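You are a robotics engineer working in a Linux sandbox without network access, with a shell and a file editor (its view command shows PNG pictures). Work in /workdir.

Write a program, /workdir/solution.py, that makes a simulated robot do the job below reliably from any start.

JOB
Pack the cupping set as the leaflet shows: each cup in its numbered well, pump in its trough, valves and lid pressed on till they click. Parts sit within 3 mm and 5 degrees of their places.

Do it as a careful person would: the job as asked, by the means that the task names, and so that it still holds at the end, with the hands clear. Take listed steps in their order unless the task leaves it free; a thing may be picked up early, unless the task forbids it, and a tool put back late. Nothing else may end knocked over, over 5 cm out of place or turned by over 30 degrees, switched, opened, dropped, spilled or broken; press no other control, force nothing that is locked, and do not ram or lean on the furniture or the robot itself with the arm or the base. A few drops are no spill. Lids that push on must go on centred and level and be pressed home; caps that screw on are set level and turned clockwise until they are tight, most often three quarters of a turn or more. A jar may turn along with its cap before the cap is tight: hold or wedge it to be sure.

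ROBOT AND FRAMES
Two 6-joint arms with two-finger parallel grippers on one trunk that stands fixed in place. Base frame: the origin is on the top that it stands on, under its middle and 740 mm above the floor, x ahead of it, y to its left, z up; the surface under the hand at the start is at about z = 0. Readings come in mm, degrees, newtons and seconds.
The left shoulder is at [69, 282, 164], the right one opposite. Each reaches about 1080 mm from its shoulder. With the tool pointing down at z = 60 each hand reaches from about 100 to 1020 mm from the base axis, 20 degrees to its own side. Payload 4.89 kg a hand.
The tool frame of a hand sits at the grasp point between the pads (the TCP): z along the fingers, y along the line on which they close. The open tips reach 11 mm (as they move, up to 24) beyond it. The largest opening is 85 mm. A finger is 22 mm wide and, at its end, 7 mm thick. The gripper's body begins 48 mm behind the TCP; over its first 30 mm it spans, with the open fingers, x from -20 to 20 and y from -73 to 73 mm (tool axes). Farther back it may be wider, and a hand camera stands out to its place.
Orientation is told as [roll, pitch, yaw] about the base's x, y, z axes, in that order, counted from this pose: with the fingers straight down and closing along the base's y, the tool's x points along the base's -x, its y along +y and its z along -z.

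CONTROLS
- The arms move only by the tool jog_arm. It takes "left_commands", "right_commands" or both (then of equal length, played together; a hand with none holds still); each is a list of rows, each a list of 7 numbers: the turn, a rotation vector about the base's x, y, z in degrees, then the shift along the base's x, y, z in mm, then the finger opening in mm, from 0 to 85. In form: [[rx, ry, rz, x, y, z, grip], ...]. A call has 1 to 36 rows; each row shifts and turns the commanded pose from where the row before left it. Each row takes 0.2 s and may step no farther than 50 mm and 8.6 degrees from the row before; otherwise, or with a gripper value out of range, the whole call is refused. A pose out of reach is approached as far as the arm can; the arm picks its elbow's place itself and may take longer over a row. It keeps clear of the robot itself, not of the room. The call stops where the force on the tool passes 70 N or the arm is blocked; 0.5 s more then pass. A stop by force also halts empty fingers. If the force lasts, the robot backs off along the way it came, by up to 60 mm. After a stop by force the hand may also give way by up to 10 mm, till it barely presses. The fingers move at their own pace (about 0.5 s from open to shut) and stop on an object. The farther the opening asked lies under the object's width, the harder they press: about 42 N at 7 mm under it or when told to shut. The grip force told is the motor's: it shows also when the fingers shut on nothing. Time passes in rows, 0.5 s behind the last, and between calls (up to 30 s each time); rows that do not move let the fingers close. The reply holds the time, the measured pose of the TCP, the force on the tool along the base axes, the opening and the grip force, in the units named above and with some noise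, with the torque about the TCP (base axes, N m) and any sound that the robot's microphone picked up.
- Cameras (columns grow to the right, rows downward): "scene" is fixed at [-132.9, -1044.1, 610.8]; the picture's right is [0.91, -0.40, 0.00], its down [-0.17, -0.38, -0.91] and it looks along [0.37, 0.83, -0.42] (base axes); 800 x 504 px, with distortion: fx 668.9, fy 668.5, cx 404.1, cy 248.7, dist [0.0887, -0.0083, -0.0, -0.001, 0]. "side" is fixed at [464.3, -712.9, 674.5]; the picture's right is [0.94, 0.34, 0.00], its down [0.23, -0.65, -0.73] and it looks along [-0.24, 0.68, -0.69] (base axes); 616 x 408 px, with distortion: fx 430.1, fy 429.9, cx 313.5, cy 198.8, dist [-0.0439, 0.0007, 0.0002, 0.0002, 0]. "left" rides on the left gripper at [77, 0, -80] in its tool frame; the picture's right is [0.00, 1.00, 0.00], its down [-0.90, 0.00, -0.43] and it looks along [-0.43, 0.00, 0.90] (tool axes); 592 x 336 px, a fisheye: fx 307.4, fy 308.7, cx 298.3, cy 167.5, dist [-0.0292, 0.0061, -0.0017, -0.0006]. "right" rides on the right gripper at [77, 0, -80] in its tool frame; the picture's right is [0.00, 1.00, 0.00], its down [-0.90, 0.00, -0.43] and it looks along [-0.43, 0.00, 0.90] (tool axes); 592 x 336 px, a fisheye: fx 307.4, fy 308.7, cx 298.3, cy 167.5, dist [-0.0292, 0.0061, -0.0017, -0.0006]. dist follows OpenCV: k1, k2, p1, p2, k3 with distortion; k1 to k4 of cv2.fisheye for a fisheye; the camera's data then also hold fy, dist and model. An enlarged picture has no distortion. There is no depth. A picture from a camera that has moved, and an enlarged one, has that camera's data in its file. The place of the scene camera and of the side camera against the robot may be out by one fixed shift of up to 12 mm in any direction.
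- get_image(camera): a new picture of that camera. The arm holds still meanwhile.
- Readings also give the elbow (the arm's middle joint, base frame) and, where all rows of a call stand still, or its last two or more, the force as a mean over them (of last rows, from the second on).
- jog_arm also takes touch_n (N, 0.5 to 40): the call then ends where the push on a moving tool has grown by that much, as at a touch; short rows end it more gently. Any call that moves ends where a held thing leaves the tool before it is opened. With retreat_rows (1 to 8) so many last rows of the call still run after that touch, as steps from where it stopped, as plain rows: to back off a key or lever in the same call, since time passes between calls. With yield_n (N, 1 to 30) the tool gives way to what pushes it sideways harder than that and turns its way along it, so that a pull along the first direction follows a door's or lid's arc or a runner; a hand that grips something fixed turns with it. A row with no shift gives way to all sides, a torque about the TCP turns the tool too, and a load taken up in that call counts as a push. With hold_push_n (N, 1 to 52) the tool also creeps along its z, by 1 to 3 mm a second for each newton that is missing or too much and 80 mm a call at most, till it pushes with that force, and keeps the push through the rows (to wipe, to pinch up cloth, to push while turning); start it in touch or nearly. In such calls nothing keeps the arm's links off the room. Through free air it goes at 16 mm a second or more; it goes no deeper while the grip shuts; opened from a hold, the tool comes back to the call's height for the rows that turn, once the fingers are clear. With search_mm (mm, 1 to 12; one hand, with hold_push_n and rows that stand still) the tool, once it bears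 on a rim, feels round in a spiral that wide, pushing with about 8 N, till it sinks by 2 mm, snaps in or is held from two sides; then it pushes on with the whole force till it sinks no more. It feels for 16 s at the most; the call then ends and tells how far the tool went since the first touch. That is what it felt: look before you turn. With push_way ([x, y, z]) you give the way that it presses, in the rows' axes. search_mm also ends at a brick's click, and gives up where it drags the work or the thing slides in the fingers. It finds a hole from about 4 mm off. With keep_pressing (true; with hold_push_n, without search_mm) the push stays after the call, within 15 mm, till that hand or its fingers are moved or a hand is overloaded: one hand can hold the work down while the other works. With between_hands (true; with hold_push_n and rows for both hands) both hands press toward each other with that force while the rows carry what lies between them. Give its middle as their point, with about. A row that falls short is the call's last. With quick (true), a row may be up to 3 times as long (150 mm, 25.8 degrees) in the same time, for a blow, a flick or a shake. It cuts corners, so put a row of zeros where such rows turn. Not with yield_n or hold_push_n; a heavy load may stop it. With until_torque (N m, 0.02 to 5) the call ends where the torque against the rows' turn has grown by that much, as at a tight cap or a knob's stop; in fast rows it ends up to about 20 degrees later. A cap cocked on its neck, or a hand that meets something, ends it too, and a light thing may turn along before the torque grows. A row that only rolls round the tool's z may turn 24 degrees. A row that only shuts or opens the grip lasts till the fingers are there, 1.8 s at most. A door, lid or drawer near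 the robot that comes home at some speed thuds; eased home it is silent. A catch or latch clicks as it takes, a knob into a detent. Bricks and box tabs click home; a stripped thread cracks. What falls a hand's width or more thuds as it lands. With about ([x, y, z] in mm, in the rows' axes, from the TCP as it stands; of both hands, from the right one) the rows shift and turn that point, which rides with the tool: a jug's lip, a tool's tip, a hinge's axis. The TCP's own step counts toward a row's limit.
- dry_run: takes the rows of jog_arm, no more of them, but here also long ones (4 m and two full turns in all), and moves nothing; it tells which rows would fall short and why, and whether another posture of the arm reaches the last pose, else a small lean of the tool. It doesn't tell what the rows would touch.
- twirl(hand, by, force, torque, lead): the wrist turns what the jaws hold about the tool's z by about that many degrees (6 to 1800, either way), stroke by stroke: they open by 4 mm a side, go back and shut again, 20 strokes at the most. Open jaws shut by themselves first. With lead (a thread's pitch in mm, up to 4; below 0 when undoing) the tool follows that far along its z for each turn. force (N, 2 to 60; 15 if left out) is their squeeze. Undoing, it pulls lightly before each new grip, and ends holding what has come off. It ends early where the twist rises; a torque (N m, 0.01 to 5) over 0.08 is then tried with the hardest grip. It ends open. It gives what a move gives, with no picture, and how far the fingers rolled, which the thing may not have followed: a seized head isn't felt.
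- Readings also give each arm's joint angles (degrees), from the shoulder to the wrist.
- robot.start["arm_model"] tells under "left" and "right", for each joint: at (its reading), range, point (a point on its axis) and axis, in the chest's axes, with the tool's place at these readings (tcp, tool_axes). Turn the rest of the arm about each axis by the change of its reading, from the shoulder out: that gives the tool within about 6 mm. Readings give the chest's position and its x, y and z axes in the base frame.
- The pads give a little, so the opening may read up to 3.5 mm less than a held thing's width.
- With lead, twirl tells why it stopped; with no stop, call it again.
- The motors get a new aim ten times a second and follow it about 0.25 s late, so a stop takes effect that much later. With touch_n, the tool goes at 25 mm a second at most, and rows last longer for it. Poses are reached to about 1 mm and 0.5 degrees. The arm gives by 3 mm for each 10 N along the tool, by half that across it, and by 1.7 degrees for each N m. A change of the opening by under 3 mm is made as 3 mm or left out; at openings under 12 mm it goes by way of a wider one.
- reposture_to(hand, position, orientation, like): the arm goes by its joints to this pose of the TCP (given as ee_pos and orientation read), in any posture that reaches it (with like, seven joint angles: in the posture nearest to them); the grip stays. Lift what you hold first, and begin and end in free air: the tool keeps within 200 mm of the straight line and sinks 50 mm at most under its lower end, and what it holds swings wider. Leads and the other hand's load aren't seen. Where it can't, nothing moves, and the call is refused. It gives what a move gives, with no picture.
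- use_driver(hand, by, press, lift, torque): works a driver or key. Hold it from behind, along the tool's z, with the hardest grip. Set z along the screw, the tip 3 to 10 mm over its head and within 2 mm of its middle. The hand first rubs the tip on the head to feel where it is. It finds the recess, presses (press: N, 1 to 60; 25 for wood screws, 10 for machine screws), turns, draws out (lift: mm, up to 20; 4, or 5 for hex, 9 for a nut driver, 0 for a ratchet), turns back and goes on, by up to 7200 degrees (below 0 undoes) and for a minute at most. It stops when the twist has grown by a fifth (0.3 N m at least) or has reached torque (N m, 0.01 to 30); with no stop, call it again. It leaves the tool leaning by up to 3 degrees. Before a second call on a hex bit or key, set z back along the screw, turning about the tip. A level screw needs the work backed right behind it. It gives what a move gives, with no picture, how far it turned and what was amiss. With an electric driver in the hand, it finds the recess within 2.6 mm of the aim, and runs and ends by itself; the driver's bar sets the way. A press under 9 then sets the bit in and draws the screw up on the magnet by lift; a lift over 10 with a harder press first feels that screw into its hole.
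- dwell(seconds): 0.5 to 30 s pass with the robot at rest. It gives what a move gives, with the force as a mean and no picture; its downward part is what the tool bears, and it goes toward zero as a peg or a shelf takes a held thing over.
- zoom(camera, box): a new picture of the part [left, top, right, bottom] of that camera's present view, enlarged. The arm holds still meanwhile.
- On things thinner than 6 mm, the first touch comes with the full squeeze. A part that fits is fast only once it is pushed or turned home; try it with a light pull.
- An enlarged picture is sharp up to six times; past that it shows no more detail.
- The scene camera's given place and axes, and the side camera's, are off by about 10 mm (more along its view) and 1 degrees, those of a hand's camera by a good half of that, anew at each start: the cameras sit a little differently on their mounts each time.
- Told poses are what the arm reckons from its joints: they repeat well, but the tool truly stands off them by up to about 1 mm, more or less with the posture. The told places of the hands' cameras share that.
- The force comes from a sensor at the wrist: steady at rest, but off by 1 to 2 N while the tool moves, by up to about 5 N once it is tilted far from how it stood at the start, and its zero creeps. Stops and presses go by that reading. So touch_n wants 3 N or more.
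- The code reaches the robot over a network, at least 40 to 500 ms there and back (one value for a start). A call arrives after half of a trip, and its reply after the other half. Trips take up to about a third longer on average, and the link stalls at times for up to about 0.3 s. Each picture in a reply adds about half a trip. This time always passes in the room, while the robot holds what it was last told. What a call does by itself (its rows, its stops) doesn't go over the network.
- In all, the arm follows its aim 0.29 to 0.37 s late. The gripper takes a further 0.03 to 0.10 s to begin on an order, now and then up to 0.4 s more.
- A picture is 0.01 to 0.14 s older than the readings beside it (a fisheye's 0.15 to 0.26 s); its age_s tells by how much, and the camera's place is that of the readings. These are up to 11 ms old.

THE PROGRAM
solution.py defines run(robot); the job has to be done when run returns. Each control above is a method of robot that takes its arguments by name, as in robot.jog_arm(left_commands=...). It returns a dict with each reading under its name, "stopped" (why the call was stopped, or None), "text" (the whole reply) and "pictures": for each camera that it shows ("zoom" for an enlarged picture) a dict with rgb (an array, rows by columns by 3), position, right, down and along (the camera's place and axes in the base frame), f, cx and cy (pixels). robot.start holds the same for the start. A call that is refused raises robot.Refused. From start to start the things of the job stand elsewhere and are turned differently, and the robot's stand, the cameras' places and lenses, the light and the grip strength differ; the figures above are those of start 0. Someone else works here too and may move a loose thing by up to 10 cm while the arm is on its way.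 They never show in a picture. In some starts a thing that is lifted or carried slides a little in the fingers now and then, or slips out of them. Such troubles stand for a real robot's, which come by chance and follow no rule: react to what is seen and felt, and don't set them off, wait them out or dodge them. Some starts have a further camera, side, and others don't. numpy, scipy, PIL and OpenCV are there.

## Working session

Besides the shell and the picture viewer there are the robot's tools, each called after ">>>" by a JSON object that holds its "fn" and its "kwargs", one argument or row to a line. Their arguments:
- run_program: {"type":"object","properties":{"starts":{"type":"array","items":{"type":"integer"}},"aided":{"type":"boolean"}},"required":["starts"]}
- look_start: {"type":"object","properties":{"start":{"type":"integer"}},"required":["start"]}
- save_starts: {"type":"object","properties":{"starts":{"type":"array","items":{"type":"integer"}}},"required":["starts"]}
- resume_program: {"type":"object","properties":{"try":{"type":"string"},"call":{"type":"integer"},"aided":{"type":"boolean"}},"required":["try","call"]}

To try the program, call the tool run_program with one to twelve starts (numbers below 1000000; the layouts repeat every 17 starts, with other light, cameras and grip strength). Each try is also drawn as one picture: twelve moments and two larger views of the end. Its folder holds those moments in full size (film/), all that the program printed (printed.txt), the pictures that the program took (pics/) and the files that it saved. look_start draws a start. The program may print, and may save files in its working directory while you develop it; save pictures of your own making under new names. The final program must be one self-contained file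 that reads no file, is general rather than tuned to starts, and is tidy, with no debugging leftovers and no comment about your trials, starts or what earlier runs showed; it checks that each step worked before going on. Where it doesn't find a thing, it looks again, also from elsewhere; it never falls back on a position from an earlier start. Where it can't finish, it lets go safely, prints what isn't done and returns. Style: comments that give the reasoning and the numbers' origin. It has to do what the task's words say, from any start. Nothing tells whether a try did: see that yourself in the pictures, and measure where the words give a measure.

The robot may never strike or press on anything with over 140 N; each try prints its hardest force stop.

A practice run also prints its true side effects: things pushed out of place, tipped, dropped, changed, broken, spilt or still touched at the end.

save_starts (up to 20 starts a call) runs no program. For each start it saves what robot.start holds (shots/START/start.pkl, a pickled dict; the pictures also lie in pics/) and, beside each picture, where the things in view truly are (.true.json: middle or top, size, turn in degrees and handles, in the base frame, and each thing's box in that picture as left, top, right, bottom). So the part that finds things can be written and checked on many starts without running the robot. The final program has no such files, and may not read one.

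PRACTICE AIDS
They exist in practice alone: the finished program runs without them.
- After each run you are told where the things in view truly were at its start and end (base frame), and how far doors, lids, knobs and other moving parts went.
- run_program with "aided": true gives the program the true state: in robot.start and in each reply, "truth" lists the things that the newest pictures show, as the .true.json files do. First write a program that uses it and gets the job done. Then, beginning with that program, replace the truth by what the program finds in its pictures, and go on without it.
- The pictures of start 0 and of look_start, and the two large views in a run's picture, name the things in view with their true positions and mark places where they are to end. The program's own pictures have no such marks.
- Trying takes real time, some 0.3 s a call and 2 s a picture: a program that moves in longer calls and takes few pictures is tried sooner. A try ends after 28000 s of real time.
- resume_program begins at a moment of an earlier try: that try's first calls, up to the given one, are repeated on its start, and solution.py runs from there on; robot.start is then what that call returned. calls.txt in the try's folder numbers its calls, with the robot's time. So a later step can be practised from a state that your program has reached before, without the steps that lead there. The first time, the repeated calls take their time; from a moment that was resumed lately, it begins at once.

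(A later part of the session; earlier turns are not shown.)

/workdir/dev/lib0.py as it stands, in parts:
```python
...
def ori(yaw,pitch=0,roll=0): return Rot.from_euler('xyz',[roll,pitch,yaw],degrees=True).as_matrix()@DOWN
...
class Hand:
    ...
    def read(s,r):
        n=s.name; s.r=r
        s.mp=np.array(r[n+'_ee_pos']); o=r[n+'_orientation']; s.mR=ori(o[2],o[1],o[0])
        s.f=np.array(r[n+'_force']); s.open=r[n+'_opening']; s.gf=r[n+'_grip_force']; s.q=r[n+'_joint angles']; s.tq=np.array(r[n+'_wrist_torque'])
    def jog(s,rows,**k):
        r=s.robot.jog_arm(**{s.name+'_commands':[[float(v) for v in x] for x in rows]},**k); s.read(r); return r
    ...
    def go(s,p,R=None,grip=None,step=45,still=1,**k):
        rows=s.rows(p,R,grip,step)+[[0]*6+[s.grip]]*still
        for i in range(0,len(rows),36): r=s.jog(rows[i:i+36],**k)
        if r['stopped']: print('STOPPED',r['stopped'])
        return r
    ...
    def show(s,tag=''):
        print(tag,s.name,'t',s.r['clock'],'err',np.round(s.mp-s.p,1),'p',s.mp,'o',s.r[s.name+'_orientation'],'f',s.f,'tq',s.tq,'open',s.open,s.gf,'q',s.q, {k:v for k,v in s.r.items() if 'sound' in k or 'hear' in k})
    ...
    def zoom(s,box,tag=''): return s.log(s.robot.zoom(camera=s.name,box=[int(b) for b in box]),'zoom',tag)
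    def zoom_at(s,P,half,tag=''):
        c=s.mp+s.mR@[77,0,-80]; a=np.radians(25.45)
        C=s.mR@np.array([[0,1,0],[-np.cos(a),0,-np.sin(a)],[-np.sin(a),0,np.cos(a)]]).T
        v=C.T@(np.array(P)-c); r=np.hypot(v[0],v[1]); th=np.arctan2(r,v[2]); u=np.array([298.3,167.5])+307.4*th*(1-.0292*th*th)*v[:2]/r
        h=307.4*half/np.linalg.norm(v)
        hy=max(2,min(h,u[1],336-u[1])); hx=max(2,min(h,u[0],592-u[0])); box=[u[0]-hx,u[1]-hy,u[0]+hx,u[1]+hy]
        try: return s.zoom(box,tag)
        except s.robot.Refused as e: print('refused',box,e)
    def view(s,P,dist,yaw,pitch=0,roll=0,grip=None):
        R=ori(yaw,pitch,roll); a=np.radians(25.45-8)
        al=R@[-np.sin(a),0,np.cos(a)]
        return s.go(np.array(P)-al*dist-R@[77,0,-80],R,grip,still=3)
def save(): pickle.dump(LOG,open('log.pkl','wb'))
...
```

```bash
cd /workdir; cat > dev/e3.py <<'EOF'
import time
def strip(r): return {k:v for k,v in r.items() if k not in('truth','pictures','text')}
def run(robot):
    L,R=Hand(robot,'left'),Hand(robot,'right')
    L.go([400,450,380],still=0)
    R.go([330,-250,200],still=3); R.show()
    for d in [(.2,0,0),(.2,0,0),(.2,0,0),(-.3,0,0),(0,.3,0),(0,-.3,0),(0,0,.3),(0,0,-.3),(1,1,1),(-1,-1,-1),(0,0,0)]:
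        a=R.mp; R.jog([[0,0,0,*d,85]]+[[0]*6+[85]]*2); print(d,np.round(R.mp-a,1),R.r['right_orientation'])
    for d in [(.2,0,0),(0,.2,0),(0,0,.2),(-.2,-.2,-.2)]:
        a=R.mp; R.jog([[*d,0,0,0,85]]+[[0]*6+[85]]*2); print(d,np.round(R.mp-a,1),R.r['right_orientation'])
    for t in [(400,-100,150),(300,100,100),(300,-300,100)]:
        R.p=R.mp.copy(); R.go(t,still=3); R.show('one'); 
        R.p=R.mp.copy(); R.go(t,still=3); R.show('two'); 
        R.p=R.mp.copy(); R.go(t,still=3); R.show('three'); 
    R.go([330,-300,150],still=3)
    def dr(H,p,yaw,grip=30):
        n=4; d=np.array(p,float)-H.mp
        rows=[[0,0,yaw/n,d[0]/n,d[1]/n,0,grip]]*n+[[0,0,0,0,0,d[2],grip]]
        return robot.dry_run(**{H.name+'_commands':[[float(v) for v in x] for x in rows]})
    print(dr(R,(211,-341,30),0)['text']); print(strip(dr(R,(211,-341,30),0)))
    print(dr(R,(330,-300,30),250)['text'])
    print(dr(R,(1330,-300,30),0)['text'])
    print(dr(R,(150,-400,30),0)['text'])
    for p in [(211,-341,30),(226,-475,30),(202,-294,30),(180,-400,30),(160,-300,30),(184,371,30),(181,249,30)]:
        print(p,[(y,'ok' if 'every row is in reach' in dr(R,p,y)['text'] else '-') for y in (-160,-120,-80,-40,0,40,80,120,160)])
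    L.go([330,330,150],still=3)
    for p in [(184,371,30),(181,249,30),(220,309,30),(268,573,30),(226,-475,30)]:
        print(p,[(y,'ok' if 'every row is in reach' in dr(L,p,y)['text'] else '-') for y in (-160,-120,-80,-40,0,40,80,120,160)])
    print(dr(L,(184,371,30),-90)['text'])
    print(dr(L,(184,371,30),90)['text'])
    print(dr(R,(184,371,30),90)['text'])
EOF
cat dev/lib0.py dev/e3.py > solution.py
```

```text
(no output)
```

>>> {"fn": "run_program", "kwargs": {
  "starts": [0]
}}

```text
start 0: the program ran to its end; ended at 103 s after 144 calls; force stops 0; side effects: none; picture: runs/005_start0/film.png
truly, at the start (base frame, mm): cupping case middle [282.0, 50.0, 17.0], turned -27.0 degrees; largest suction cup middle [387.0, -381.0, 36.0], turned -107.0 degrees; large suction cup middle [433.0, -228.0, 36.0], turned -107.0 degrees; middle suction cup middle [316.0, -323.0, 36.0], turned -107.0 degrees; small suction cup middle [415.0, -306.0, 36.0], turned -107.0 degrees; smallest suction cup middle [349.0, -229.0, 36.0], turned -107.0 degrees; hand suction pump middle [273.0, 325.0, 18.0], turned 73.0 degrees; yellow valve middle [264.0, -165.0, 15.0], turned 73.0 degrees; yellow valve middle [251.0, -209.0, 15.0], turned 73.0 degrees; yellow valve middle [238.0, -253.0, 15.0], turned 73.0 degrees; yellow valve middle [225.0, -297.0, 15.0], turned 73.0 degrees; yellow valve middle [211.0, -341.0, 15.0], turned 73.0 degrees; cupping case lid middle [421.0, 365.0, 62.0], turned -92.0 degrees; cupping set leaflet middle [635.0, 40.0, 133.0], turned -90.0 degrees; black cupping tray middle [319.0, -277.0, 6.0], turned -107.0 degrees; black pump tray middle [367.0, 366.0, 7.0], turned -92.0 degrees
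truly, at the end (base frame, mm): cupping case middle [282.0, 50.0, 17.0], turned -27.0 degrees; largest suction cup middle [387.0, -381.0, 36.0], turned -107.0 degrees; large suction cup middle [433.0, -228.0, 36.0], turned -107.0 degrees; middle suction cup middle [316.0, -323.0, 36.0], turned -107.0 degrees; small suction cup middle [415.0, -306.0, 36.0], turned -107.0 degrees; smallest suction cup middle [349.0, -229.0, 36.0], turned -107.0 degrees; hand suction pump middle [273.0, 325.0, 18.0], turned 73.0 degrees; yellow valve middle [264.0, -165.0, 15.0], turned 73.0 degrees; yellow valve middle [251.0, -209.0, 15.0], turned 73.0 degrees; yellow valve middle [238.0, -253.0, 15.0], turned 73.0 degrees; yellow valve middle [225.0, -297.0, 15.0], turned 73.0 degrees; yellow valve middle [211.0, -341.0, 15.0], turned 73.0 degrees; cupping case lid middle [421.0, 365.0, 62.0], turned -92.0 degrees; black cupping tray middle [319.0, -277.0, 6.0], turned -107.0 degrees; black pump tray middle [367.0, 366.0, 7.0], turned -92.0 degrees; yellow t-shirt middle [293.0, -571.0, 32.0], its own corners (two of the hem, then the upper outer ends) [[214.0, -575.0, 1.0], [286.0, -567.0, 1.0], [342.0, -669.0, 1.0], [238.0, -494.0, 1.0]], the middle of its top edge [377.0, -594.0, 5.0], 20% lying open
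t hand would fall short: row 3, 4, 5 (row 3: joint 6 at its end (1 is at the shoulder); short by 1.0 mm and 15.0 degrees; another posture of the arm reaches the last pose)
right hand would fall short: row 3, 4, 5 (row 3: joint 3 at its end (1 is at the shoulder); short by 132.0 mm and 0.0 degrees; no clear posture reaches the last pose from here)
right hand would fall short: row 3, 4, 5 (row 3: the arm would meet the robot's body; short by 36.0 mm and 0.0 degrees; no clear posture reaches the last pose from here)
(211, -341, 30) [(-160, '-'), (-120, '-'), (-80, '-'), (-40, '-'), (0, '-'), (40, '-'), (80, '-'), (120, '-'), (160, '-')]
(226, -475, 30) [(-160, '-'), (-120, '-'), (-80, '-'), (-40, '-'), (0, '-'), (40, '-'), (80, '-'), (120, '-'), (160, '-')]
(202, -294, 30) [(-160, '-'), (-120, '-'), (-80, '-'), (-40, '-'), (0, '-'), (40, '-'), (80, '-'), (120, '-'), (160, '-')]
(180, -400, 30) [(-160, '-'), (-120, '-'), (-80, '-'), (-40, '-'), (0, '-'), (40, '-'), (80, '-'), (120, '-'), (160, '-')]
(160, -300, 30) [(-160, '-'), (-120, '-'), (-80, '-'), (-40, '-'), (0, '-'), (40, '-'), (80, '-'), (120, '-'), (160, '-')]
(184, 371, 30) [(-160, '-'), (-120, '-'), (-80, '-'), (-40, '-'), (0, '-'), (40, '-'), (80, '-'), (120, '-'), (160, '-')]
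(181, 249, 30) [(-160, '-'), (-120, '-'), (-80, '-'), (-40, '-'), (0, '-'), (40, '-'), (80, '-'), (120, '-'), (160, '-')]
(184, 371, 30) [(-160, '-'), (-120, '-'), (-80, '-'), (-40, '-'), (0, '-'), (40, '-'), (80, '-'), (120, '-'), (160, '-')]
(181, 249, 30) [(-160, '-'), (-120, '-'), (-80, '-'), (-40, '-'), (0, '-'), (40, '-'), (80, '-'), (120, '-'), (160, '-')]
(220, 309, 30) [(-160, '-'), (-120, '-'), (-80, '-'), (-40, '-'), (0, '-'), (40, '-'), (80, '-'), (120, '-'), (160, '-')]
(268, 573, 30) [(-160, '-'), (-120, '-'), (-80, 'ok'), (-40, 'ok'), (0, 'ok'), (40, 'ok'), (80, 'ok'), (120, 'ok'), (160, 'ok')]
(226, -475, 30) [(-160, '-'), (-120, '-'), (-80, '-'), (-40, '-'), (0, '-'), (40, '-'), (80, '-'), (120, '-'), (160, '-')]
left hand would fall short: row 3, 4, 5 (row 3: the arm would meet the robot's body; short by 35.0 mm and 21.0 degrees; no clear posture reaches the last pose from here)
left hand would fall short: row 3, 4, 5 (row 3: the arm would meet the robot's body; short by 8.0 mm and 5.0 degrees; no clear posture reaches the last pose from here)
right hand would fall short: row 4, 5 (row 4: the arm would meet the other arm; short by 166.0 mm and 22.0 degrees; no clear posture reaches the last pose from here)
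```

```bash
cd /workdir; D=$(ls -d runs/* | tail -1); cut -c1-420 $D/printed.txt | head -44
```

```text
 right t 5.5 err [ 0.   0.  -0.3] p [ 330.  -250.   199.7] o [0.0, 0.0, 0.0] f [ 0.5  0.2 -0.1] tq [-0.03  0.08 -0.01] open 85.2 0.1 q [7.4, -26.3, 0.0, 131.6, 105.3, 90.0, 7.5] {}
(0.2, 0, 0) [0.1 0.  0. ] [0.0, 0.0, 0.0]
(0.2, 0, 0) [0. 0. 0.] [0.0, 0.0, 0.0]
(0.2, 0, 0) [0. 0. 0.] [0.0, 0.0, 0.0]
(-0.3, 0, 0) [0. 0. 0.] [0.0, 0.0, 0.0]
(0, 0.3, 0) [0. 0. 0.] [0.0, 0.0, 0.0]
(0, -0.3, 0) [0. 0. 0.] [0.0, 0.0, 0.0]
(0, 0, 0.3) [0. 0. 0.] [0.0, 0.0, 0.0]
(0, 0, -0.3) [0. 0. 0.] [0.0, 0.0, 0.0]
(1, 1, 1) [0.2 1.1 1.1] [0.0, 0.0, 0.0]
(-1, -1, -1) [-0.1 -0.8 -0.9] [0.0, 0.0, 0.0]
(0, 0, 0) [ 0.   0.1 -0.1] [0.0, 0.0, 0.0]
(0.2, 0, 0) [0. 0. 0.] [0.0, 0.0, 0.0]
(0, 0.2, 0) [ 0.  -0.1  0. ] [0.0, 0.0, 0.0]
(0, 0, 0.2) [0. 0. 0.] [0.0, 0.0, 0.0]
(-0.2, -0.2, -0.2) [0. 0. 0.] [0.0, 0.0, 0.0]
one right t 31.9 err [0.1 0.2 0. ] p [400.1 -99.8 150. ] o [0.0, 0.0, 0.0] f [-0.1 -0.6  0.3] tq [ 0.08 -0.02 -0.01] open 85.2 0.1 q [26.6, 1.2, 0.0, 119.0, 120.2, 90.0, 26.6] {}
two right t 33.8 err [0.1 0.2 0. ] p [400.1 -99.8 150. ] o [0.0, 0.0, 0.0] f [-0.2 -0.4  0.2] tq [ 0.06 -0.03  0.  ] open 85.2 0.1 q [26.6, 1.2, 0.0, 119.0, 120.2, 90.0, 26.6] {}
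three right t 35.5 err [-0.3 -0.9  0. ] p [ 399.7 -100.9  150. ] o [0.0, 0.0, 0.0] f [-0.1 -0.5 -0.1] tq [ 0.06 -0.01  0.  ] open 85.2 0.1 q [26.5, 1.0, 0.0, 119.1, 120.2, 90.0, 26.6] {}
one right t 38.4 err [ 0.   0.5 -0.1] p [300.  100.5  99.9] o [0.0, 0.0, 0.0] f [ 0.  -0.3 -0.1] tq [0.05 0.   0.  ] open 85.2 0.0 q [51.7, 18.7, 0.0, 106.3, 125.0, 90.0, 51.8] {}
two right t 40.2 err [ 0.1  0.4 -0.1] p [300.1 100.4  99.9] o [0.0, 0.0, 0.0] f [ 0.  -0.3 -0.2] tq [ 0.05 -0.01 -0.01] open 85.2 0.1 q [51.7, 18.7, 0.0, 106.3, 125.0, 90.0, 51.8] {}
three right t 42.0 err [-0.2 -0.7 -0.1] p [299.8  99.3  99.9] o [0.0, 0.0, 0.0] f [ 0.4 -0.3 -0.2] tq [0.03 0.05 0.01] open 85.2 0.0 q [51.7, 18.6, 0.0, 106.5, 125.0, 90.0, 51.7] {}
one right t 45.4 err [-0.4  0.7  0.1] p [ 299.6 -299.3  100.1] o [0.0, 0.0, 0.0] f [ 0.1 -0.1 -0.2] tq [ 0.01  0.01 -0.02] open 85.2 0.0 q [-3.2, -29.5, 0.0, 148.8, 119.3, 90.0, -3.2] {}
two right t 47.2 err [ 0.2 -0.9 -0.1] p [ 300.2 -300.9   99.9] o [0.0, 0.0, 0.0] f [ 0.1  0.2 -0.1] tq [-0.04  0.01 -0.01] open 85.2 0.0 q [-3.5, -29.6, 0.0, 148.8, 119.3, 90.0, -3.5] {}
three right t 49.0 err [0.6 0.3 0.1] p [ 300.6 -299.7  100.1] o [0.0, 0.0, 0.0] f [-0.1 -0.1 -0.1] tq [ 0.01 -0.01 -0.03] open 85.2 0.1 q [-3.3, -29.3, 0.0, 148.7, 119.4, 90.0, -3.3] {}
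right hand would fall short: row 4, 5 (row 4: the arm would meet the robot's body; short by 17.0 mm and 0.0 degrees; no clear posture reaches the last pose from here; it does with the tool turned by [-21.0, 21.0, 0.0] degrees about the base axes)
{'stopped': None, 'right hand would fall short': "row 4, 5 (row 4: the arm would meet the robot's body; short by 17.0 mm and 0.0 degrees; no clear posture reaches the last pose from here; it does with the tool turned by [-21.0, 21.0, 0.0] degrees about the base axes)"}
right hand would fall short: row 3, 4, 5 (row 3: joint 6 at its end (1 is at the shoulder); short by 1.0 mm and 15.0 degrees; another posture of the arm reaches the last pose)
right hand would fall short: row 3, 4, 5 (row 3: joint 3 at its end (1 is at the shoulder); short by 132.0 mm and 0.0 degrees; no clear posture reaches the last pose from here)
right hand would fall short: row 3, 4, 5 (row 3: the arm would meet the robot's body; short by 36.0 mm and 0.0 degrees; no clear posture reaches the last pose from here)
(211, -341, 30) [(-160, '-'), (-120, '-'), (-80, '-'), (-40, '-'), (0, '-'), (40, '-'), (80, '-'), (120, '-'), (160, '-')]
(226, -475, 30) [(-160, '-'), (-120, '-'), (-80, '-'), (-40, '-'), (0, '-'), (40, '-'), (80, '-'), (120, '-'), (160, '-')]
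(202, -294, 30) [(-160, '-'), (-120, '-'), (-80, '-'), (-40, '-'), (0, '-'), (40, '-'), (80, '-'), (120, '-'), (160, '-')]
(180, -400, 30) [(-160, '-'), (-120, '-'), (-80, '-'), (-40, '-'), (0, '-'), (40, '-'), (80, '-'), (120, '-'), (160, '-')]
(160, -300, 30) [(-160, '-'), (-120, '-'), (-80, '-'), (-40, '-'), (0, '-'), (40, '-'), (80, '-'), (120, '-'), (160, '-')]
(184, 371, 30) [(-160, '-'), (-120, '-'), (-80, '-'), (-40, '-'), (0, '-'), (40, '-'), (80, '-'), (120, '-'), (160, '-')]
(181, 249, 30) [(-160, '-'), (-120, '-'), (-80, '-'), (-40, '-'), (0, '-'), (40, '-'), (80, '-'), (120, '-'), (160, '-')]
(184, 371, 30) [(-160, '-'), (-120, '-'), (-80, '-'), (-40, '-'), (0, '-'), (40, '-'), (80, '-'), (120, '-'), (160, '-')]
(181, 249, 30) [(-160, '-'), (-120, '-'), (-80, '-'), (-40, '-'), (0, '-'), (40, '-'), (80, '-'), (120, '-'), (160, '-')]
(220, 309, 30) [(-160, '-'), (-120, '-'), (-80, '-'), (-40, '-'), (0, '-'), (40, '-'), (80, '-'), (120, '-'), (160, '-')]
(268, 573, 30) [(-160, '-'), (-120, '-'), (-80, 'ok'), (-40, 'ok'), (0, 'ok'), (40, 'ok'), (80, 'ok'), (120, 'ok'), (160, 'ok')]
(226, -475, 30) [(-160, '-'), (-120, '-'), (-80, '-'), (-40, '-'), (0, '-'), (40, '-'), (80, '-'), (120, '-'), (160, '-')]
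left hand would fall short: row 3, 4, 5 (row 3: the arm would meet the robot's body; short by 35.0 mm and 21.0 degrees; no clear posture reaches the last pose from here)
left hand would fall short: row 3, 4, 5 (row 3: the arm would meet the robot's body; short by 8.0 mm and 5.0 degrees; no clear posture reaches the last pose from here)
```

```bash
cd /workdir; cat > dev/e4.py <<'EOF'
import re
def sweep(robot,H,poses,grip):
    p,R=H.mp,H.mR; rows=[]
    for q,S in poses:
        rows.append([*Rot.from_matrix(S@R.T).as_rotvec(degrees=True),*(np.array(q)-p),grip]); p,R=np.array(q,float),S
    t=robot.dry_run(**{H.name+'_commands':[[float(v) for v in x] for x in rows]})['text']
    m=re.search(r'short: row ([\d, ]+)',t); bad=[int(x) for x in re.findall(r'\d+',m.group(1))] if m else []
    return ''.join('-' if i+1 in bad else 'o' for i in range(len(rows)))
def run(robot):
    L,R=Hand(robot,'left'),Hand(robot,'right')
    L.go([400,450,380],still=0)
    R.go([330,-250,250]);R.go([330,50,150],still=3); a=R.mp.copy()
    for ax in (0,1):
        out=[]
        for sg in [1]*10+[-1]*10+[1]*6:
            d=np.zeros(3); d[ax]=.25*sg; R.jog([[0,0,0,*d,85],[0]*6+[85]]); out.append(R.mp-a)
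        print(ax); print(np.round(np.array(out).T,1).tolist())
    R.go([330,-300,150],still=3)
    tilts=[40,30,25,20,15,10,0,-10,-15,-20,-25,-30,-40]
    print('tilts',tilts)
    for p in [(211,-341),(226,-475),(202,-294),(216,-371),(180,-400),(160,-300)]:
        az=np.degrees(np.arctan2(p[1]+420,p[0]-60))
        for dy in (-60,-30,0,30):
          s=[]
          for flip in (0,1):
            yaw=az+dy
            if flip: yaw+=180 if yaw<az-50 else -180
            ts=[-t for t in tilts] if flip else tilts
            s.append(sweep(robot,R,[((330,-300,150),ori(yaw/2)),((330,-300,150),ori(yaw,ts[0]))]+[((*p,32),ori(yaw,t)) for t in ts[:7]],30)[2:])
          print(p,dy,s)
    R.go([400,-450,350])
    L.go([330,330,150],still=3)
    for p,y0 in [((184,371),-87),((184,340),-87),((181,249),-80),((220,309),-84),((237,314),-110),((245,270),93),((257,339),84)]:
        s=[]
        for yaw in ((y0%180),(y0%180)-180):
          for sg in (1,-1):
            ts=[sg*t for t in tilts[:7]]
            s.append((yaw,sg,sweep(robot,L,[((330,330,150),ori(yaw/2)),((330,330,150),ori(yaw,ts[0]))]+[((*p,32),ori(yaw,t)) for t in ts],42)[2:]))
        print(p,s)
EOF
cat dev/lib0.py dev/e4.py > solution.py
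```

```text
(no output)
```

>>> {"fn": "run_program", "kwargs": {
  "starts": [0],
  "aided": true
}}

```text
start 0: the program ran to its end; ended at 122 s after 134 calls; force stops 0; side effects: none; picture: runs/006_start0/film.png
truly, at the start (base frame, mm): cupping case middle [282.0, 50.0, 17.0], turned -27.0 degrees; largest suction cup middle [387.0, -381.0, 36.0], turned -107.0 degrees; large suction cup middle [433.0, -228.0, 36.0], turned -107.0 degrees; middle suction cup middle [316.0, -323.0, 36.0], turned -107.0 degrees; small suction cup middle [415.0, -306.0, 36.0], turned -107.0 degrees; smallest suction cup middle [349.0, -229.0, 36.0], turned -107.0 degrees; hand suction pump middle [273.0, 325.0, 18.0], turned 73.0 degrees; yellow valve middle [264.0, -165.0, 15.0], turned 73.0 degrees; yellow valve middle [251.0, -209.0, 15.0], turned 73.0 degrees; yellow valve middle [238.0, -253.0, 15.0], turned 73.0 degrees; yellow valve middle [225.0, -297.0, 15.0], turned 73.0 degrees; yellow valve middle [211.0, -341.0, 15.0], turned 73.0 degrees; cupping case lid middle [421.0, 365.0, 62.0], turned -92.0 degrees; cupping set leaflet middle [635.0, 40.0, 133.0], turned -90.0 degrees; black cupping tray middle [319.0, -277.0, 6.0], turned -107.0 degrees; black pump tray middle [367.0, 366.0, 7.0], turned -92.0 degrees
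truly, at the end (base frame, mm): cupping case middle [282.0, 50.0, 17.0], turned -27.0 degrees; largest suction cup middle [387.0, -381.0, 36.0], turned -107.0 degrees; large suction cup middle [433.0, -228.0, 36.0], turned -107.0 degrees; middle suction cup middle [316.0, -323.0, 36.0], turned -107.0 degrees; small suction cup middle [415.0, -306.0, 36.0], turned -107.0 degrees; smallest suction cup middle [349.0, -229.0, 36.0], turned -107.0 degrees; hand suction pump middle [273.0, 325.0, 18.0], turned 73.0 degrees; yellow valve middle [264.0, -165.0, 15.0], turned 73.0 degrees; yellow valve middle [251.0, -209.0, 15.0], turned 73.0 degrees; yellow valve middle [238.0, -253.0, 15.0], turned 73.0 degrees; yellow valve middle [225.0, -297.0, 15.0], turned 73.0 degrees; yellow valve middle [211.0, -341.0, 15.0], turned 73.0 degrees; cupping case lid middle [421.0, 365.0, 62.0], turned -92.0 degrees; black pump tray middle [367.0, 366.0, 7.0], turned -92.0 degrees; yellow t-shirt middle [293.0, -571.0, 32.0], its own corners (two of the hem, then the upper outer ends) [[214.0, -575.0, 1.0], [286.0, -567.0, 1.0], [342.0, -669.0, 1.0], [238.0, -494.0, 1.0]], the middle of its top edge [377.0, -594.0, 5.0], 20% lying open; pink towel middle [310.0, 681.0, 17.0], its own corners [[334.0, 695.0, 3.0], [239.0, 767.0, 4.0], [253.0, 540.0, 3.0], [443.0, 613.0, 5.0]], 43% lying open
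0
[[0.0, 0.0, 0.0, 1.4, 1.4, 1.4, 1.4, 1.4, 1.4, 2.1, 2.1, 2.1, 1.4, 1.4, 1.4, 1.4, 1.4, 0.0, 0.0, 0.0, 0.0, 0.0, 0.0, 1.4, 1.4, 1.4], [0.0, 0.0, 0.0, 0.4, 0.5, 0.5, 0.5, 0.5, 0.5, -0.1, -0.1, 0.0, 0.2, 0.2, 0.2, 0.2, 0.2, -0.3, -0.3, -0.3, -0.3, -0.3, -0.3, 0.2, 0.2, 0.2], [0.1, 0.1, 0.1, 0.0, 0.0, 0.0, 0.0, 0.0, 0.0, 0.0, 0.0, 0.0, 0.2, 0.1, 0.1, 0.1, 0.1, 0.0, 0.0, 0.0, 0.0, 0.0, 0.0, -0.2, -0.2, -0.2]]
1
[[1.4, 1.4, 1.4, 1.4, 1.7, 1.7, 1.7, 1.7, 1.0, 1.0, 1.0, 1.0, 1.0, 1.0, 1.0, 1.9, 1.9, 1.1, 1.1, 1.0, 1.0, 1.0, 1.0, 1.0, 1.6, 1.6], [0.2, 0.2, 0.2, 0.2, 1.4, 1.3, 1.3, 1.3, 1.3, 1.3, 1.3, 1.3, 1.3, 1.3, 1.3, 1.3, 1.3, 0.5, 0.5, 0.5, 0.5, 0.5, 0.5, 0.5, 1.2, 1.2], [-0.2, -0.2, -0.2, -0.2, 0.0, 0.0, 0.1, 0.0, -0.1, -0.1, -0.1, -0.1, -0.1, -0.1, -0.1, 1.0, 1.0, 1.0, 0.9, 0.9, 0.9, 0.9, 0.9, 0.9, 0.8, 0.8]]
tilts [40, 30, 25, 20, 15, 10, 0, -10, -15, -20, -25, -30, -40]
(211, -341) -60 ['-------', '--o----']
(211, -341) -30 ['ooo----', '-oooo--']
(211, -341) 0 ['ooooo--', 'ooooo--']
(211, -341) 30 ['oooo---', 'oooo---']
(226, -475) -60 ['-------', '-ooo---']
(226, -475) -30 ['ooo----', '-oooo--']
(226, -475) 0 ['ooooo--', '-oooo--']
(226, -475) 30 ['ooooo--', 'ooooo--']
(202, -294) -60 ['oo-----', 'ooooo--']
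(202, -294) -30 ['oooo---', 'oooooo-']
(202, -294) 0 ['oooooo-', 'oooooo-']
(202, -294) 30 ['ooooo--', 'ooooo--']
(216, -371) -60 ['-------', '-------']
(216, -371) -30 ['oo-----', '-oooo--']
(216, -371) 0 ['ooooo--', 'ooooo--']
(216, -371) 30 ['oooo---', 'oooo---']
(180, -400) -60 ['-------', '-------']
(180, -400) -30 ['-------', '-------']
(180, -400) 0 ['oo-----', 'ooo----']
(180, -400) 30 ['-------', '-------']
(160, -300) -60 ['-------', '-------']
(160, -300) -30 ['oo-----', 'oooo---']
(160, -300) 0 ['ooooo--', 'ooooo--']
(160, -300) 30 ['oooo---', 'oooo---']
(184, 371) [(93, 1, '-------'), (93, -1, '-------'), (-87, 1, '-------'), (-87, -1, '-------')]
(184, 340) [(93, 1, '-------'), (93, -1, '-------'), (-87, 1, '-------'), (-87, -1, '-------')]
(181, 249) [(100, 1, '-------'), (100, -1, 'oooooo-'), (-80, 1, 'oooooo-'), (-80, -1, '-------')]
(220, 309) [(96, 1, '-------'), (96, -1, 'ooooo--'), (-84, 1, 'ooooo--'), (-84, -1, '-------')]
(237, 314) [(70, 1, '-------'), (70, -1, 'oo-----'), (-110, 1, 'o------'), (-110, -1, '-------')]
(245, 270) [(93, 1, '-------'), (93, -1, 'ooooooo'), (-87, 1, 'ooooooo'), (-87, -1, '-------')]
(257, 339) [(84, 1, '-------'), (84, -1, 'ooo----'), (-96, 1, 'ooo----'), (-96, -1, '-------')]
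```

```bash
cd /workdir; D=$(ls -d runs/* | tail -1); cut -c1-620 $D/printed.txt | head -12
```

```text
0
[[0.0, 0.0, 0.0, 1.4, 1.4, 1.4, 1.4, 1.4, 1.4, 2.1, 2.1, 2.1, 1.4, 1.4, 1.4, 1.4, 1.4, 0.0, 0.0, 0.0, 0.0, 0.0, 0.0, 1.4, 1.4, 1.4], [0.0, 0.0, 0.0, 0.4, 0.5, 0.5, 0.5, 0.5, 0.5, -0.1, -0.1, 0.0, 0.2, 0.2, 0.2, 0.2, 0.2, -0.3, -0.3, -0.3, -0.3, -0.3, -0.3, 0.2, 0.2, 0.2], [0.1, 0.1, 0.1, 0.0, 0.0, 0.0, 0.0, 0.0, 0.0, 0.0, 0.0, 0.0, 0.2, 0.1, 0.1, 0.1, 0.1, 0.0, 0.0, 0.0, 0.0, 0.0, 0.0, -0.2, -0.2, -0.2]]
1
[[1.4, 1.4, 1.4, 1.4, 1.7, 1.7, 1.7, 1.7, 1.0, 1.0, 1.0, 1.0, 1.0, 1.0, 1.0, 1.9, 1.9, 1.1, 1.1, 1.0, 1.0, 1.0, 1.0, 1.0, 1.6, 1.6], [0.2, 0.2, 0.2, 0.2, 1.4, 1.3, 1.3, 1.3, 1.3, 1.3, 1.3, 1.3, 1.3, 1.3, 1.3, 1.3, 1.3, 0.5, 0.5, 0.5, 0.5, 0.5, 0.5, 0.5, 1.2, 1.2], [-0.2, -0.2, -0.2, -0.2, 0.0, 0.0, 0.1, 0.0, -0.1, -0.1, -0.1, -0.1, -0.1, -0.1, -0.1, 1.0, 1.0, 1.0, 0.9, 0.9, 0.9, 0.9, 0.9, 0.9, 0.8, 0.8]]
tilts [40, 30, 25, 20, 15, 10, 0, -10, -15, -20, -25, -30, -40]
(211, -341) -60 ['-------', '--o----']
(211, -341) -30 ['ooo----', '-oooo--']
(211, -341) 0 ['ooooo--', 'ooooo--']
(211, -341) 30 ['oooo---', 'oooo---']
(226, -475) -60 ['-------', '-ooo---']
(226, -475) -30 ['ooo----', '-oooo--']
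(226, -475) 0 ['ooooo--', '-oooo--']
```

```bash
cd /workdir; python3 - <<'EOF'
s=open('dev/e4.py').read()
open('dev/sweep.py','w').write(s[:s.index('def run(')])
EOF
cat > dev/e5.py <<'EOF'
def run(robot):
    L,R=Hand(robot,'left'),Hand(robot,'right')
    L.go([400,450,380],still=0)
    R.go([330,-250,250])
    for t in [(330,50,150),(420,-20,150),(250,120,150)]:
        t=np.array(t,float)
        R.p=R.mp.copy(); R.go(t,still=2); print('first',np.round(R.mp-t,1))
        for k in range(4):
            e=t-R.mp; b=np.array([4,-3,6.])
            R.jog([[0,0,0,*(b+e),85],[0]*6+[85],[0,0,0,*(-b/2),85],[0,0,0,*(-b/2),85],[0]*6+[85],[0]*6+[85]]); print('   ',np.round(R.mp-t,1))
        R.jog([[0,0,0,0,0,-2.5,85]]*4+[[0]*6+[85]]*2); print('  down',np.round(R.mp-t,1))
    R.p=R.mp.copy()
    R.go([400,-450,350])
    L.go([330,300,150],still=3)
    tilts=[0,10,15,20,25,30,35,40,45]
    print(tilts)
    for p in [(185,355),(186,335),(187,318),(187,298)]:
        for roll in (0,10,20,30):
          s=[]
          for yaw,sg in ((93,-1),(-87,1)):
            O=lambda t:Rot.from_euler('y',roll,degrees=True).as_matrix()@ori(yaw,sg*t)
            s.append(sweep(robot,L,[((330,300,150),ori(yaw/2)),((330,300,150),O(20)),((280,280,80),O(20))]+[((*p,32),O(t)) for t in tilts],42)[3:])
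          print(p,roll,s)
    for park in [(500,800,350),(650,450,400),(60,900,400)]:
      L.go(park,still=3); L.show()
      for p in [(185,355),(186,335),(187,318)]:
        for roll in (0,15):
          s=[]
          for yaw,sg in ((93,-1),(-87,1)):
            O=lambda t:Rot.from_euler('y',roll,degrees=True).as_matrix()@ori(yaw,sg*t)
            s.append(sweep(robot,R,[((330,100,150),ori(yaw/2)),((330,200,150),O(20)),((280,280,80),O(20))]+[((*p,32),O(t)) for t in tilts],42))
          print('right',p,roll,s)
EOF
cat dev/lib0.py dev/sweep.py dev/e5.py > solution.py
```

```text
(no output)
```

>>> {"fn": "run_program", "kwargs": {
  "starts": [0],
  "aided": true
}}

```text
start 0: the program ran to its end; ended at 93 s after 93 calls; force stops 2, the hardest at 70 N; side effects: none; picture: runs/007_start0/film.png
truly, at the start (base frame, mm): cupping case middle [282.0, 50.0, 17.0], turned -27.0 degrees; largest suction cup middle [387.0, -381.0, 36.0], turned -107.0 degrees; large suction cup middle [433.0, -228.0, 36.0], turned -107.0 degrees; middle suction cup middle [316.0, -323.0, 36.0], turned -107.0 degrees; small suction cup middle [415.0, -306.0, 36.0], turned -107.0 degrees; smallest suction cup middle [349.0, -229.0, 36.0], turned -107.0 degrees; hand suction pump middle [273.0, 325.0, 18.0], turned 73.0 degrees; yellow valve middle [264.0, -165.0, 15.0], turned 73.0 degrees; yellow valve middle [251.0, -209.0, 15.0], turned 73.0 degrees; yellow valve middle [238.0, -253.0, 15.0], turned 73.0 degrees; yellow valve middle [225.0, -297.0, 15.0], turned 73.0 degrees; yellow valve middle [211.0, -341.0, 15.0], turned 73.0 degrees; cupping case lid middle [421.0, 365.0, 62.0], turned -92.0 degrees; cupping set leaflet middle [635.0, 40.0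, 133.0], turned -90.0 degrees; black cupping tray middle [319.0, -277.0, 6.0], turned -107.0 degrees; black pump tray middle [367.0, 366.0, 7.0], turned -92.0 degrees
truly, at the end (base frame, mm): cupping case middle [282.0, 50.0, 17.0], turned -27.0 degrees; largest suction cup middle [387.0, -381.0, 36.0], turned -107.0 degrees; large suction cup middle [433.0, -228.0, 36.0], turned -107.0 degrees; middle suction cup middle [316.0, -323.0, 36.0], turned -107.0 degrees; small suction cup middle [415.0, -306.0, 36.0], turned -107.0 degrees; smallest suction cup middle [349.0, -229.0, 36.0], turned -107.0 degrees; hand suction pump middle [273.0, 325.0, 18.0], turned 73.0 degrees; yellow valve middle [264.0, -165.0, 15.0], turned 73.0 degrees; yellow valve middle [251.0, -209.0, 15.0], turned 73.0 degrees; yellow valve middle [238.0, -253.0, 15.0], turned 73.0 degrees; yellow valve middle [225.0, -297.0, 15.0], turned 73.0 degrees; yellow valve middle [211.0, -341.0, 15.0], turned 73.0 degrees; cupping case lid middle [421.0, 365.0, 62.0], turned -92.0 degrees; yellow t-shirt middle [293.0, -571.0, 32.0], its own corners (two of the hem, then the upper outer ends) [[214.0, -575.0, 1.0], [286.0, -567.0, 1.0], [342.0, -669.0, 1.0], [238.0, -494.0, 1.0]], the middle of its top edge [377.0, -594.0, 5.0], 20% lying open; black cupping tray middle [319.0, -277.0, 6.0], turned -107.0 degrees; pink towel middle [310.0, 681.0, 17.0], its own corners [[334.0, 695.0, 3.0], [239.0, 767.0, 4.0], [253.0, 540.0, 3.0], [443.0, 613.0, 5.0]], 43% lying open
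 25, 30, 35, 40, 45]
(185, 355) 0 ['---------', '---------']
(185, 355) 10 ['---------', '---------']
(185, 355) 20 ['---------', '---------']
(185, 355) 30 ['---------', '---------']
(186, 335) 0 ['------ooo', '------ooo']
(186, 335) 10 ['----ooooo', '---oooooo']
(186, 335) 20 ['--ooooooo', '--ooooooo']
(186, 335) 30 ['-oooooooo', '-oooooooo']
(187, 318) 0 ['-----oooo', '-----oooo']
(187, 318) 10 ['--ooooooo', '--ooooooo']
(187, 318) 20 ['--ooooooo', '--ooooooo']
(187, 318) 30 ['ooooooooo', 'ooooooooo']
(187, 298) 0 ['----ooooo', '----ooooo']
(187, 298) 10 ['--ooooooo', '--ooooooo']
(187, 298) 20 ['ooooooooo', 'ooooooooo']
(187, 298) 30 ['ooooooooo', 'ooooooooo']
STOPPED stopped in row 14 (left hand): the force on the tool passed its limit at 70 N (the readings are from after the stop); the commanded pose is now the measured one
 left t 69.6 err [ -8.4 -24.1  -9.4] p [491.6 775.9 340.6] o [0.1, 0.1, 0.0] f [ 0.4 -2.6 -0.8] tq [-0.09  0.08 -0.02] open 84.8 0.1 q [-53.3, 6.9, 0.0, 83.5, 90.5, 90.2, -53.3] {}
right (185, 355) 0 ['ooo---------', 'ooo---------']
right (185, 355) 15 ['ooo---------', 'ooo---------']
right (186, 335) 0 ['ooo---------', 'ooo---------']
right (186, 335) 15 ['ooo---------', 'ooo---------']
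right (187, 318) 0 ['ooo---------', 'ooo---------']
right (187, 318) 15 ['ooo---------', 'ooo---------']
 left t 78.1 err [ -8.5 -24.3  -7.8] p [641.5 425.7 392.2] o [0.0, 0.3, 0.0] f [0.  0.4 0.5] tq [-0.06  0.02  0.  ] open 85.2 0.1 q [-13.9, 10.7, 0.0, 71.5, 81.9, 90.1, -13.8] {}
right (185, 355) 0 ['ooo---------', 'ooo---------']
right (185, 355) 15 ['ooo---------', 'ooo---------']
right (186, 335) 0 ['ooo---------', 'ooo---------']
right (186, 335) 15 ['ooo---------', 'ooo---------']
right (187, 318) 0 ['ooo---------', 'ooo---------']
right (187, 318) 15 ['ooo---------', 'ooo---------']
STOPPED stopped in row 16 (left hand): the force on the tool passed its limit at 70 N (the readings are from after the stop); the commanded pose is now the measured one
 left t 87.2 err [ 111.  -121.1   -6.5] p [171.  778.9 393.5] o [0.9, 0.4, -1.4] f [0.2 0.1 1.3] tq [-0.03  0.03 -0.01] open 79.2 0.0 q [-93.4, -19.0, 0.0, 99.0, 81.0, 90.3, -94.9] {}
right (185, 355) 0 ['ooo---------', 'ooo---------']
right (185, 355) 15 ['ooo---------', 'ooo---------']
right (186, 335) 0 ['ooo----ooooo', 'ooo---------']
right (186, 335) 15 ['ooo-----oooo', 'ooo---------']
right (187, 318) 0 ['ooo--ooooooo', 'ooo---------']
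right (187, 318) 15 ['ooo---oooooo', 'ooo---------']
```

```bash
cd /workdir; D=$(ls -d runs/* | tail -1); cut -c1-120 $D/printed.txt | head -24
```

```text
first [-0.1  0.  -0.3]
    [-0.2 -0.1 -0.1]
    [-0.1  0.  -0.1]
    [ 1.  -0.1  0.9]
    [-0.4  0.1 -0.5]
  down [ -0.4  -0.3 -10. ]
first [ 0.3 -0.2 -0.3]
    [ 0.2  0.3 -0.3]
    [ 0.1  0.3 -0.1]
    [-0.1 -0.4  0.2]
    [-1.1  0.7 -0.5]
  down [-1.3  0.6 -9.7]
first [ 0.8  0.1 -0.6]
    [0.  0.3 0. ]
    [ 0.  -0.2  0. ]
    [-0.2 -0.7  0.1]
    [-0.1  0.1  0.1]
  down [  0.1  -0.1 -10.1]
[0, 10, 15, 20, 25, 30, 35, 40, 45]
(185, 355) 0 ['---------', '---------']
(185, 355) 10 ['---------', '---------']
(185, 355) 20 ['---------', '---------']
(185, 355) 30 ['---------', '---------']
(186, 335) 0 ['------ooo', '------ooo']
```

```bash
cd /workdir; cat > dev/e6.py <<'EOF'
def run(robot):
    L,R=Hand(robot,'left'),Hand(robot,'right')
    T={t['name']:t for t in robot.start['truth']}
    L.go([400,450,380],still=0)
    R.go([380,-250,300])
    for n,yaw in [('largest suction cup',120),('smallest suction cup',-90),('middle suction cup',100),('large suction cup',-100),('small suction cup',170)]:
        c=np.array(T[n]['centre'])
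        R.go([380,-280,300],ori(yaw))
        R.view(c,330,yaw,-50); R.show(n); R.zoom_at(c,42,n)
        R.view(c,200,yaw,-10); R.show(n); R.zoom_at(c,42,n)
    c=np.array([264,-165,15.]); R.go([380,-280,300],ori(0));R.go([380,-280,300],ori(-90))
    R.view(c,300,-100,-48); R.show(); R.zoom_at(c,20,'valve')
    R.view(c,200,-100,0); R.show(); R.zoom_at(c,20,'valve')
    for g in (85,60,40,20,0):
        R.go([330,-20,150],ori(0),grip=g,still=4); R.show(); R.zoom([170,200,430,336],'fingers')
    R.go([330,-350,300],grip=85)
    c=np.array(T['hand suction pump']['centre'])
    L.go([350,300,300],ori(90))
    L.view(c,260,90,-30); L.show(); L.zoom_at(c,100,'pump')
    L.view(c,240,163,10); L.show(); L.zoom_at(c,100,'pump')
    L.view(c,320,163,-15); L.show(); L.zoom_at(c,100,'pump')
    c=np.array(T['cupping case lid']['centre'])
    L.go([400,330,330],ori(100))
    L.view(c,380,100,-35); L.show(); L.zoom_at(c,150,'lid')
    L.view(c+[0,0,40],260,60,-35); L.show(); L.zoom_at(c+[0,0,40],55,'lid')
    L.view(c,330,20,10); L.show(); L.zoom_at(c,170,'lid')
    L.view(c,330,-40,0); L.show(); L.zoom_at(c,170,'lid')
    save()
EOF
cat dev/lib0.py dev/e6.py > solution.py
```

```text
(no output)
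```

>>> {"fn": "run_program", "kwargs": {
  "starts": [0],
  "aided": true
}}

```text
start 0: the program ran to its end; ended at 126 s after 60 calls; force stops 0; side effects: pressed on window with the arm or base; picture: runs/008_start0/film.png
truly, at the start (base frame, mm): cupping case middle [282.0, 50.0, 17.0], turned -27.0 degrees; largest suction cup middle [387.0, -381.0, 36.0], turned -107.0 degrees; large suction cup middle [433.0, -228.0, 36.0], turned -107.0 degrees; middle suction cup middle [316.0, -323.0, 36.0], turned -107.0 degrees; small suction cup middle [415.0, -306.0, 36.0], turned -107.0 degrees; smallest suction cup middle [349.0, -229.0, 36.0], turned -107.0 degrees; hand suction pump middle [273.0, 325.0, 18.0], turned 73.0 degrees; yellow valve middle [264.0, -165.0, 15.0], turned 73.0 degrees; yellow valve middle [251.0, -209.0, 15.0], turned 73.0 degrees; yellow valve middle [238.0, -253.0, 15.0], turned 73.0 degrees; yellow valve middle [225.0, -297.0, 15.0], turned 73.0 degrees; yellow valve middle [211.0, -341.0, 15.0], turned 73.0 degrees; cupping case lid middle [421.0, 365.0, 62.0], turned -92.0 degrees; cupping set leaflet middle [635.0, 40.0, 133.0], turned -90.0 degrees; black cupping tray middle [319.0, -277.0, 6.0], turned -107.0 degrees; black pump tray middle [367.0, 366.0, 7.0], turned -92.0 degrees
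truly, at the end (base frame, mm): cupping case middle [281.0, 52.0, 17.0], turned -27.0 degrees; largest suction cup middle [375.0, -402.0, 36.0], turned -115.0 degrees; large suction cup middle [389.0, -349.0, 36.0], turned -118.0 degrees; middle suction cup middle [297.0, -347.0, 36.0], turned -126.0 degrees; small suction cup middle [420.0, -388.0, 36.0], turned -107.0 degrees; smallest suction cup middle [363.0, -279.0, 36.0], turned -99.0 degrees; hand suction pump middle [273.0, 325.0, 18.0], turned 73.0 degrees; yellow valve middle [264.0, -165.0, 15.0], turned 73.0 degrees; yellow valve middle [251.0, -209.0, 15.0], turned 73.0 degrees; yellow valve middle [238.0, -253.0, 15.0], turned 73.0 degrees; yellow valve middle [225.0, -297.0, 15.0], turned 73.0 degrees; yellow valve middle [212.0, -341.0, 15.0], turned 73.0 degrees; cupping case lid middle [421.0, 365.0, 62.0], turned -92.0 degrees; black pump tray middle [367.0, 366.0, 7.0], turned -92.0 degrees; yellow t-shirt middle [265.0, -531.0, 24.0], its own corners (two of the hem, then the upper outer ends) [[193.0, -572.0, 1.0], [267.0, -547.0, 1.0], [346.0, -624.0, 1.0], [184.0, -483.0, 1.0]], the middle of its top edge [354.0, -496.0, 6.0], 24% lying open; pink towel middle [310.0, 681.0, 17.0], its own corners [[334.0, 695.0, 3.0], [239.0, 767.0, 4.0], [253.0, 540.0, 3.0], [443.0, 613.0, 5.0]], 43% lying open
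 [-23.6, -34.2, 0.0, 128.4, 83.6, 81.3, 175.3] {}
 right t 73.9 err [  25.2 -340.8   88.5] p [ 286.2 -522.6  214.3] o [-58.3, -13.1, 171.4] f [-0.5  0.8 -0.6] tq [ 0.04 -0.05 -0.1 ] open 85.2 0.0 q [-74.7, -6.8, 0.0, 121.4, 56.3, 76.4, 113.5] {}
 right t 79.0 err [  25.5 -341.3   89.9] p [ 355.5 -361.3  239.9] o [-58.6, -13.1, -88.7] f [-1.3 -1.1  0.2] tq [ 0.1  -0.01 -0.14] open 85.2 0.0 q [-4.9, 9.7, 0.0, 100.4, 51.4, 102.0, 98.0] {}
 right t 81.8 err [  25.5 -341.3   89.9] p [ 355.5 -361.3  239.9] o [-58.6, -13.1, -88.7] f [-1.2 -1.2  0.2] tq [ 0.1   0.   -0.16] open 60.0 0.0 q [-4.9, 9.7, 0.0, 100.4, 51.4, 102.0, 98.0] {}
 right t 84.7 err [  25.5 -341.3   89.8] p [ 355.5 -361.3  239.8] o [-58.6, -13.1, -88.7] f [-1.2 -1.1  0.3] tq [ 0.09 -0.01 -0.15] open 40.0 0.0 q [-4.9, 9.7, 0.0, 100.4, 51.4, 102.0, 98.0] {}
 right t 87.5 err [  25.5 -341.3   89.8] p [ 355.5 -361.3  239.8] o [-58.6, -13.1, -88.7] f [-1.2 -1.3  0.4] tq [ 0.11 -0.01 -0.18] open 19.9 0.0 q [-4.9, 9.7, 0.0, 100.4, 51.4, 102.0, 98.0] {}
 right t 90.4 err [  25.5 -341.3   89.8] p [ 355.5 -361.3  239.8] o [-58.6, -13.1, -88.7] f [-1.1 -0.9  0.2] tq [ 0.07  0.   -0.13] open 0.0 31.6 q [-4.9, 9.7, 0.0, 100.4, 51.4, 102.0, 98.0] {}
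 left t 100.0 err [-0.3 -0.5 -0.8] p [272.7 239.6 162.2] o [-0.2, -30.1, 90.2] f [1.9 2.3 0.1] tq [-0.23  0.26  0.12] open 85.2 0.0 q [33.6, -14.0, 0.0, 130.4, 98.7, 114.7, 127.6] {}
 left t 104.5 err [-0.8 -1.5 -0.4] p [242.7 332.5 163.4] o [-0.2, 9.9, 162.9] f [-0.2 -0.2  0.2] tq [ 0.02 -0.01 -0.01] open 85.2 0.0 q [-28.0, -68.4, 0.0, 148.3, 87.1, 83.2, 135.3] {}
 left t 107.5 err [-0.7 -1.1 -0.7] p [345.6 301.5 230. ] o [0.1, -15.1, 162.9] f [ 1.3  0.9 -1.2] tq [-0.1   0.24  0.06] open 85.2 0.1 q [0.4, -18.4, 0.0, 119.9, 87.0, 94.2, 163.9] {}
 left t 113.7 err [ 0.  -1.6 -1.6] p [454.4 174.  270.6] o [-0.3, -35.0, 100.0] f [ 1.8  1.8 -0.3] tq [-0.11  0.23  0.22] open 85.2 0.0 q [28.9, 10.0, 0.0, 90.8, 77.3, 116.7, 134.5] {}
 left t 117.0 err [-0.2 -1.7 -1.3] p [372.2 279.1 237.8] o [-0.1, -35.1, 60.1] f [0.9 1.  1.2] tq [-0.14  0.17  0.06] open 85.2 0.1 q [25.1, -18.8, 0.0, 129.2, 113.9, 125.0, 84.0] {}
 left t 120.8 err [-1.  -2.  -1.2] p [438.  369.5 295.9] o [-0.2, 9.8, 19.9] f [ 0.1  0.3 -0.4] tq [-0.02  0.03  0.01] open 85.2 0.0 q [-13.8, -12.7, 0.0, 106.7, 84.2, 88.8, 6.0] {}
 left t 124.7 err [-1.3 -2.8 -1.3] p [402.9 376.3 295.5] o [0.0, -0.2, -40.0] f [0.7 0.2 0.5] tq [ 0.    0.11 -0.01] open 85.2 0.0 q [-15.6, -24.1, 0.0, 116.2, 92.2, 89.9, -55.7] {}
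```

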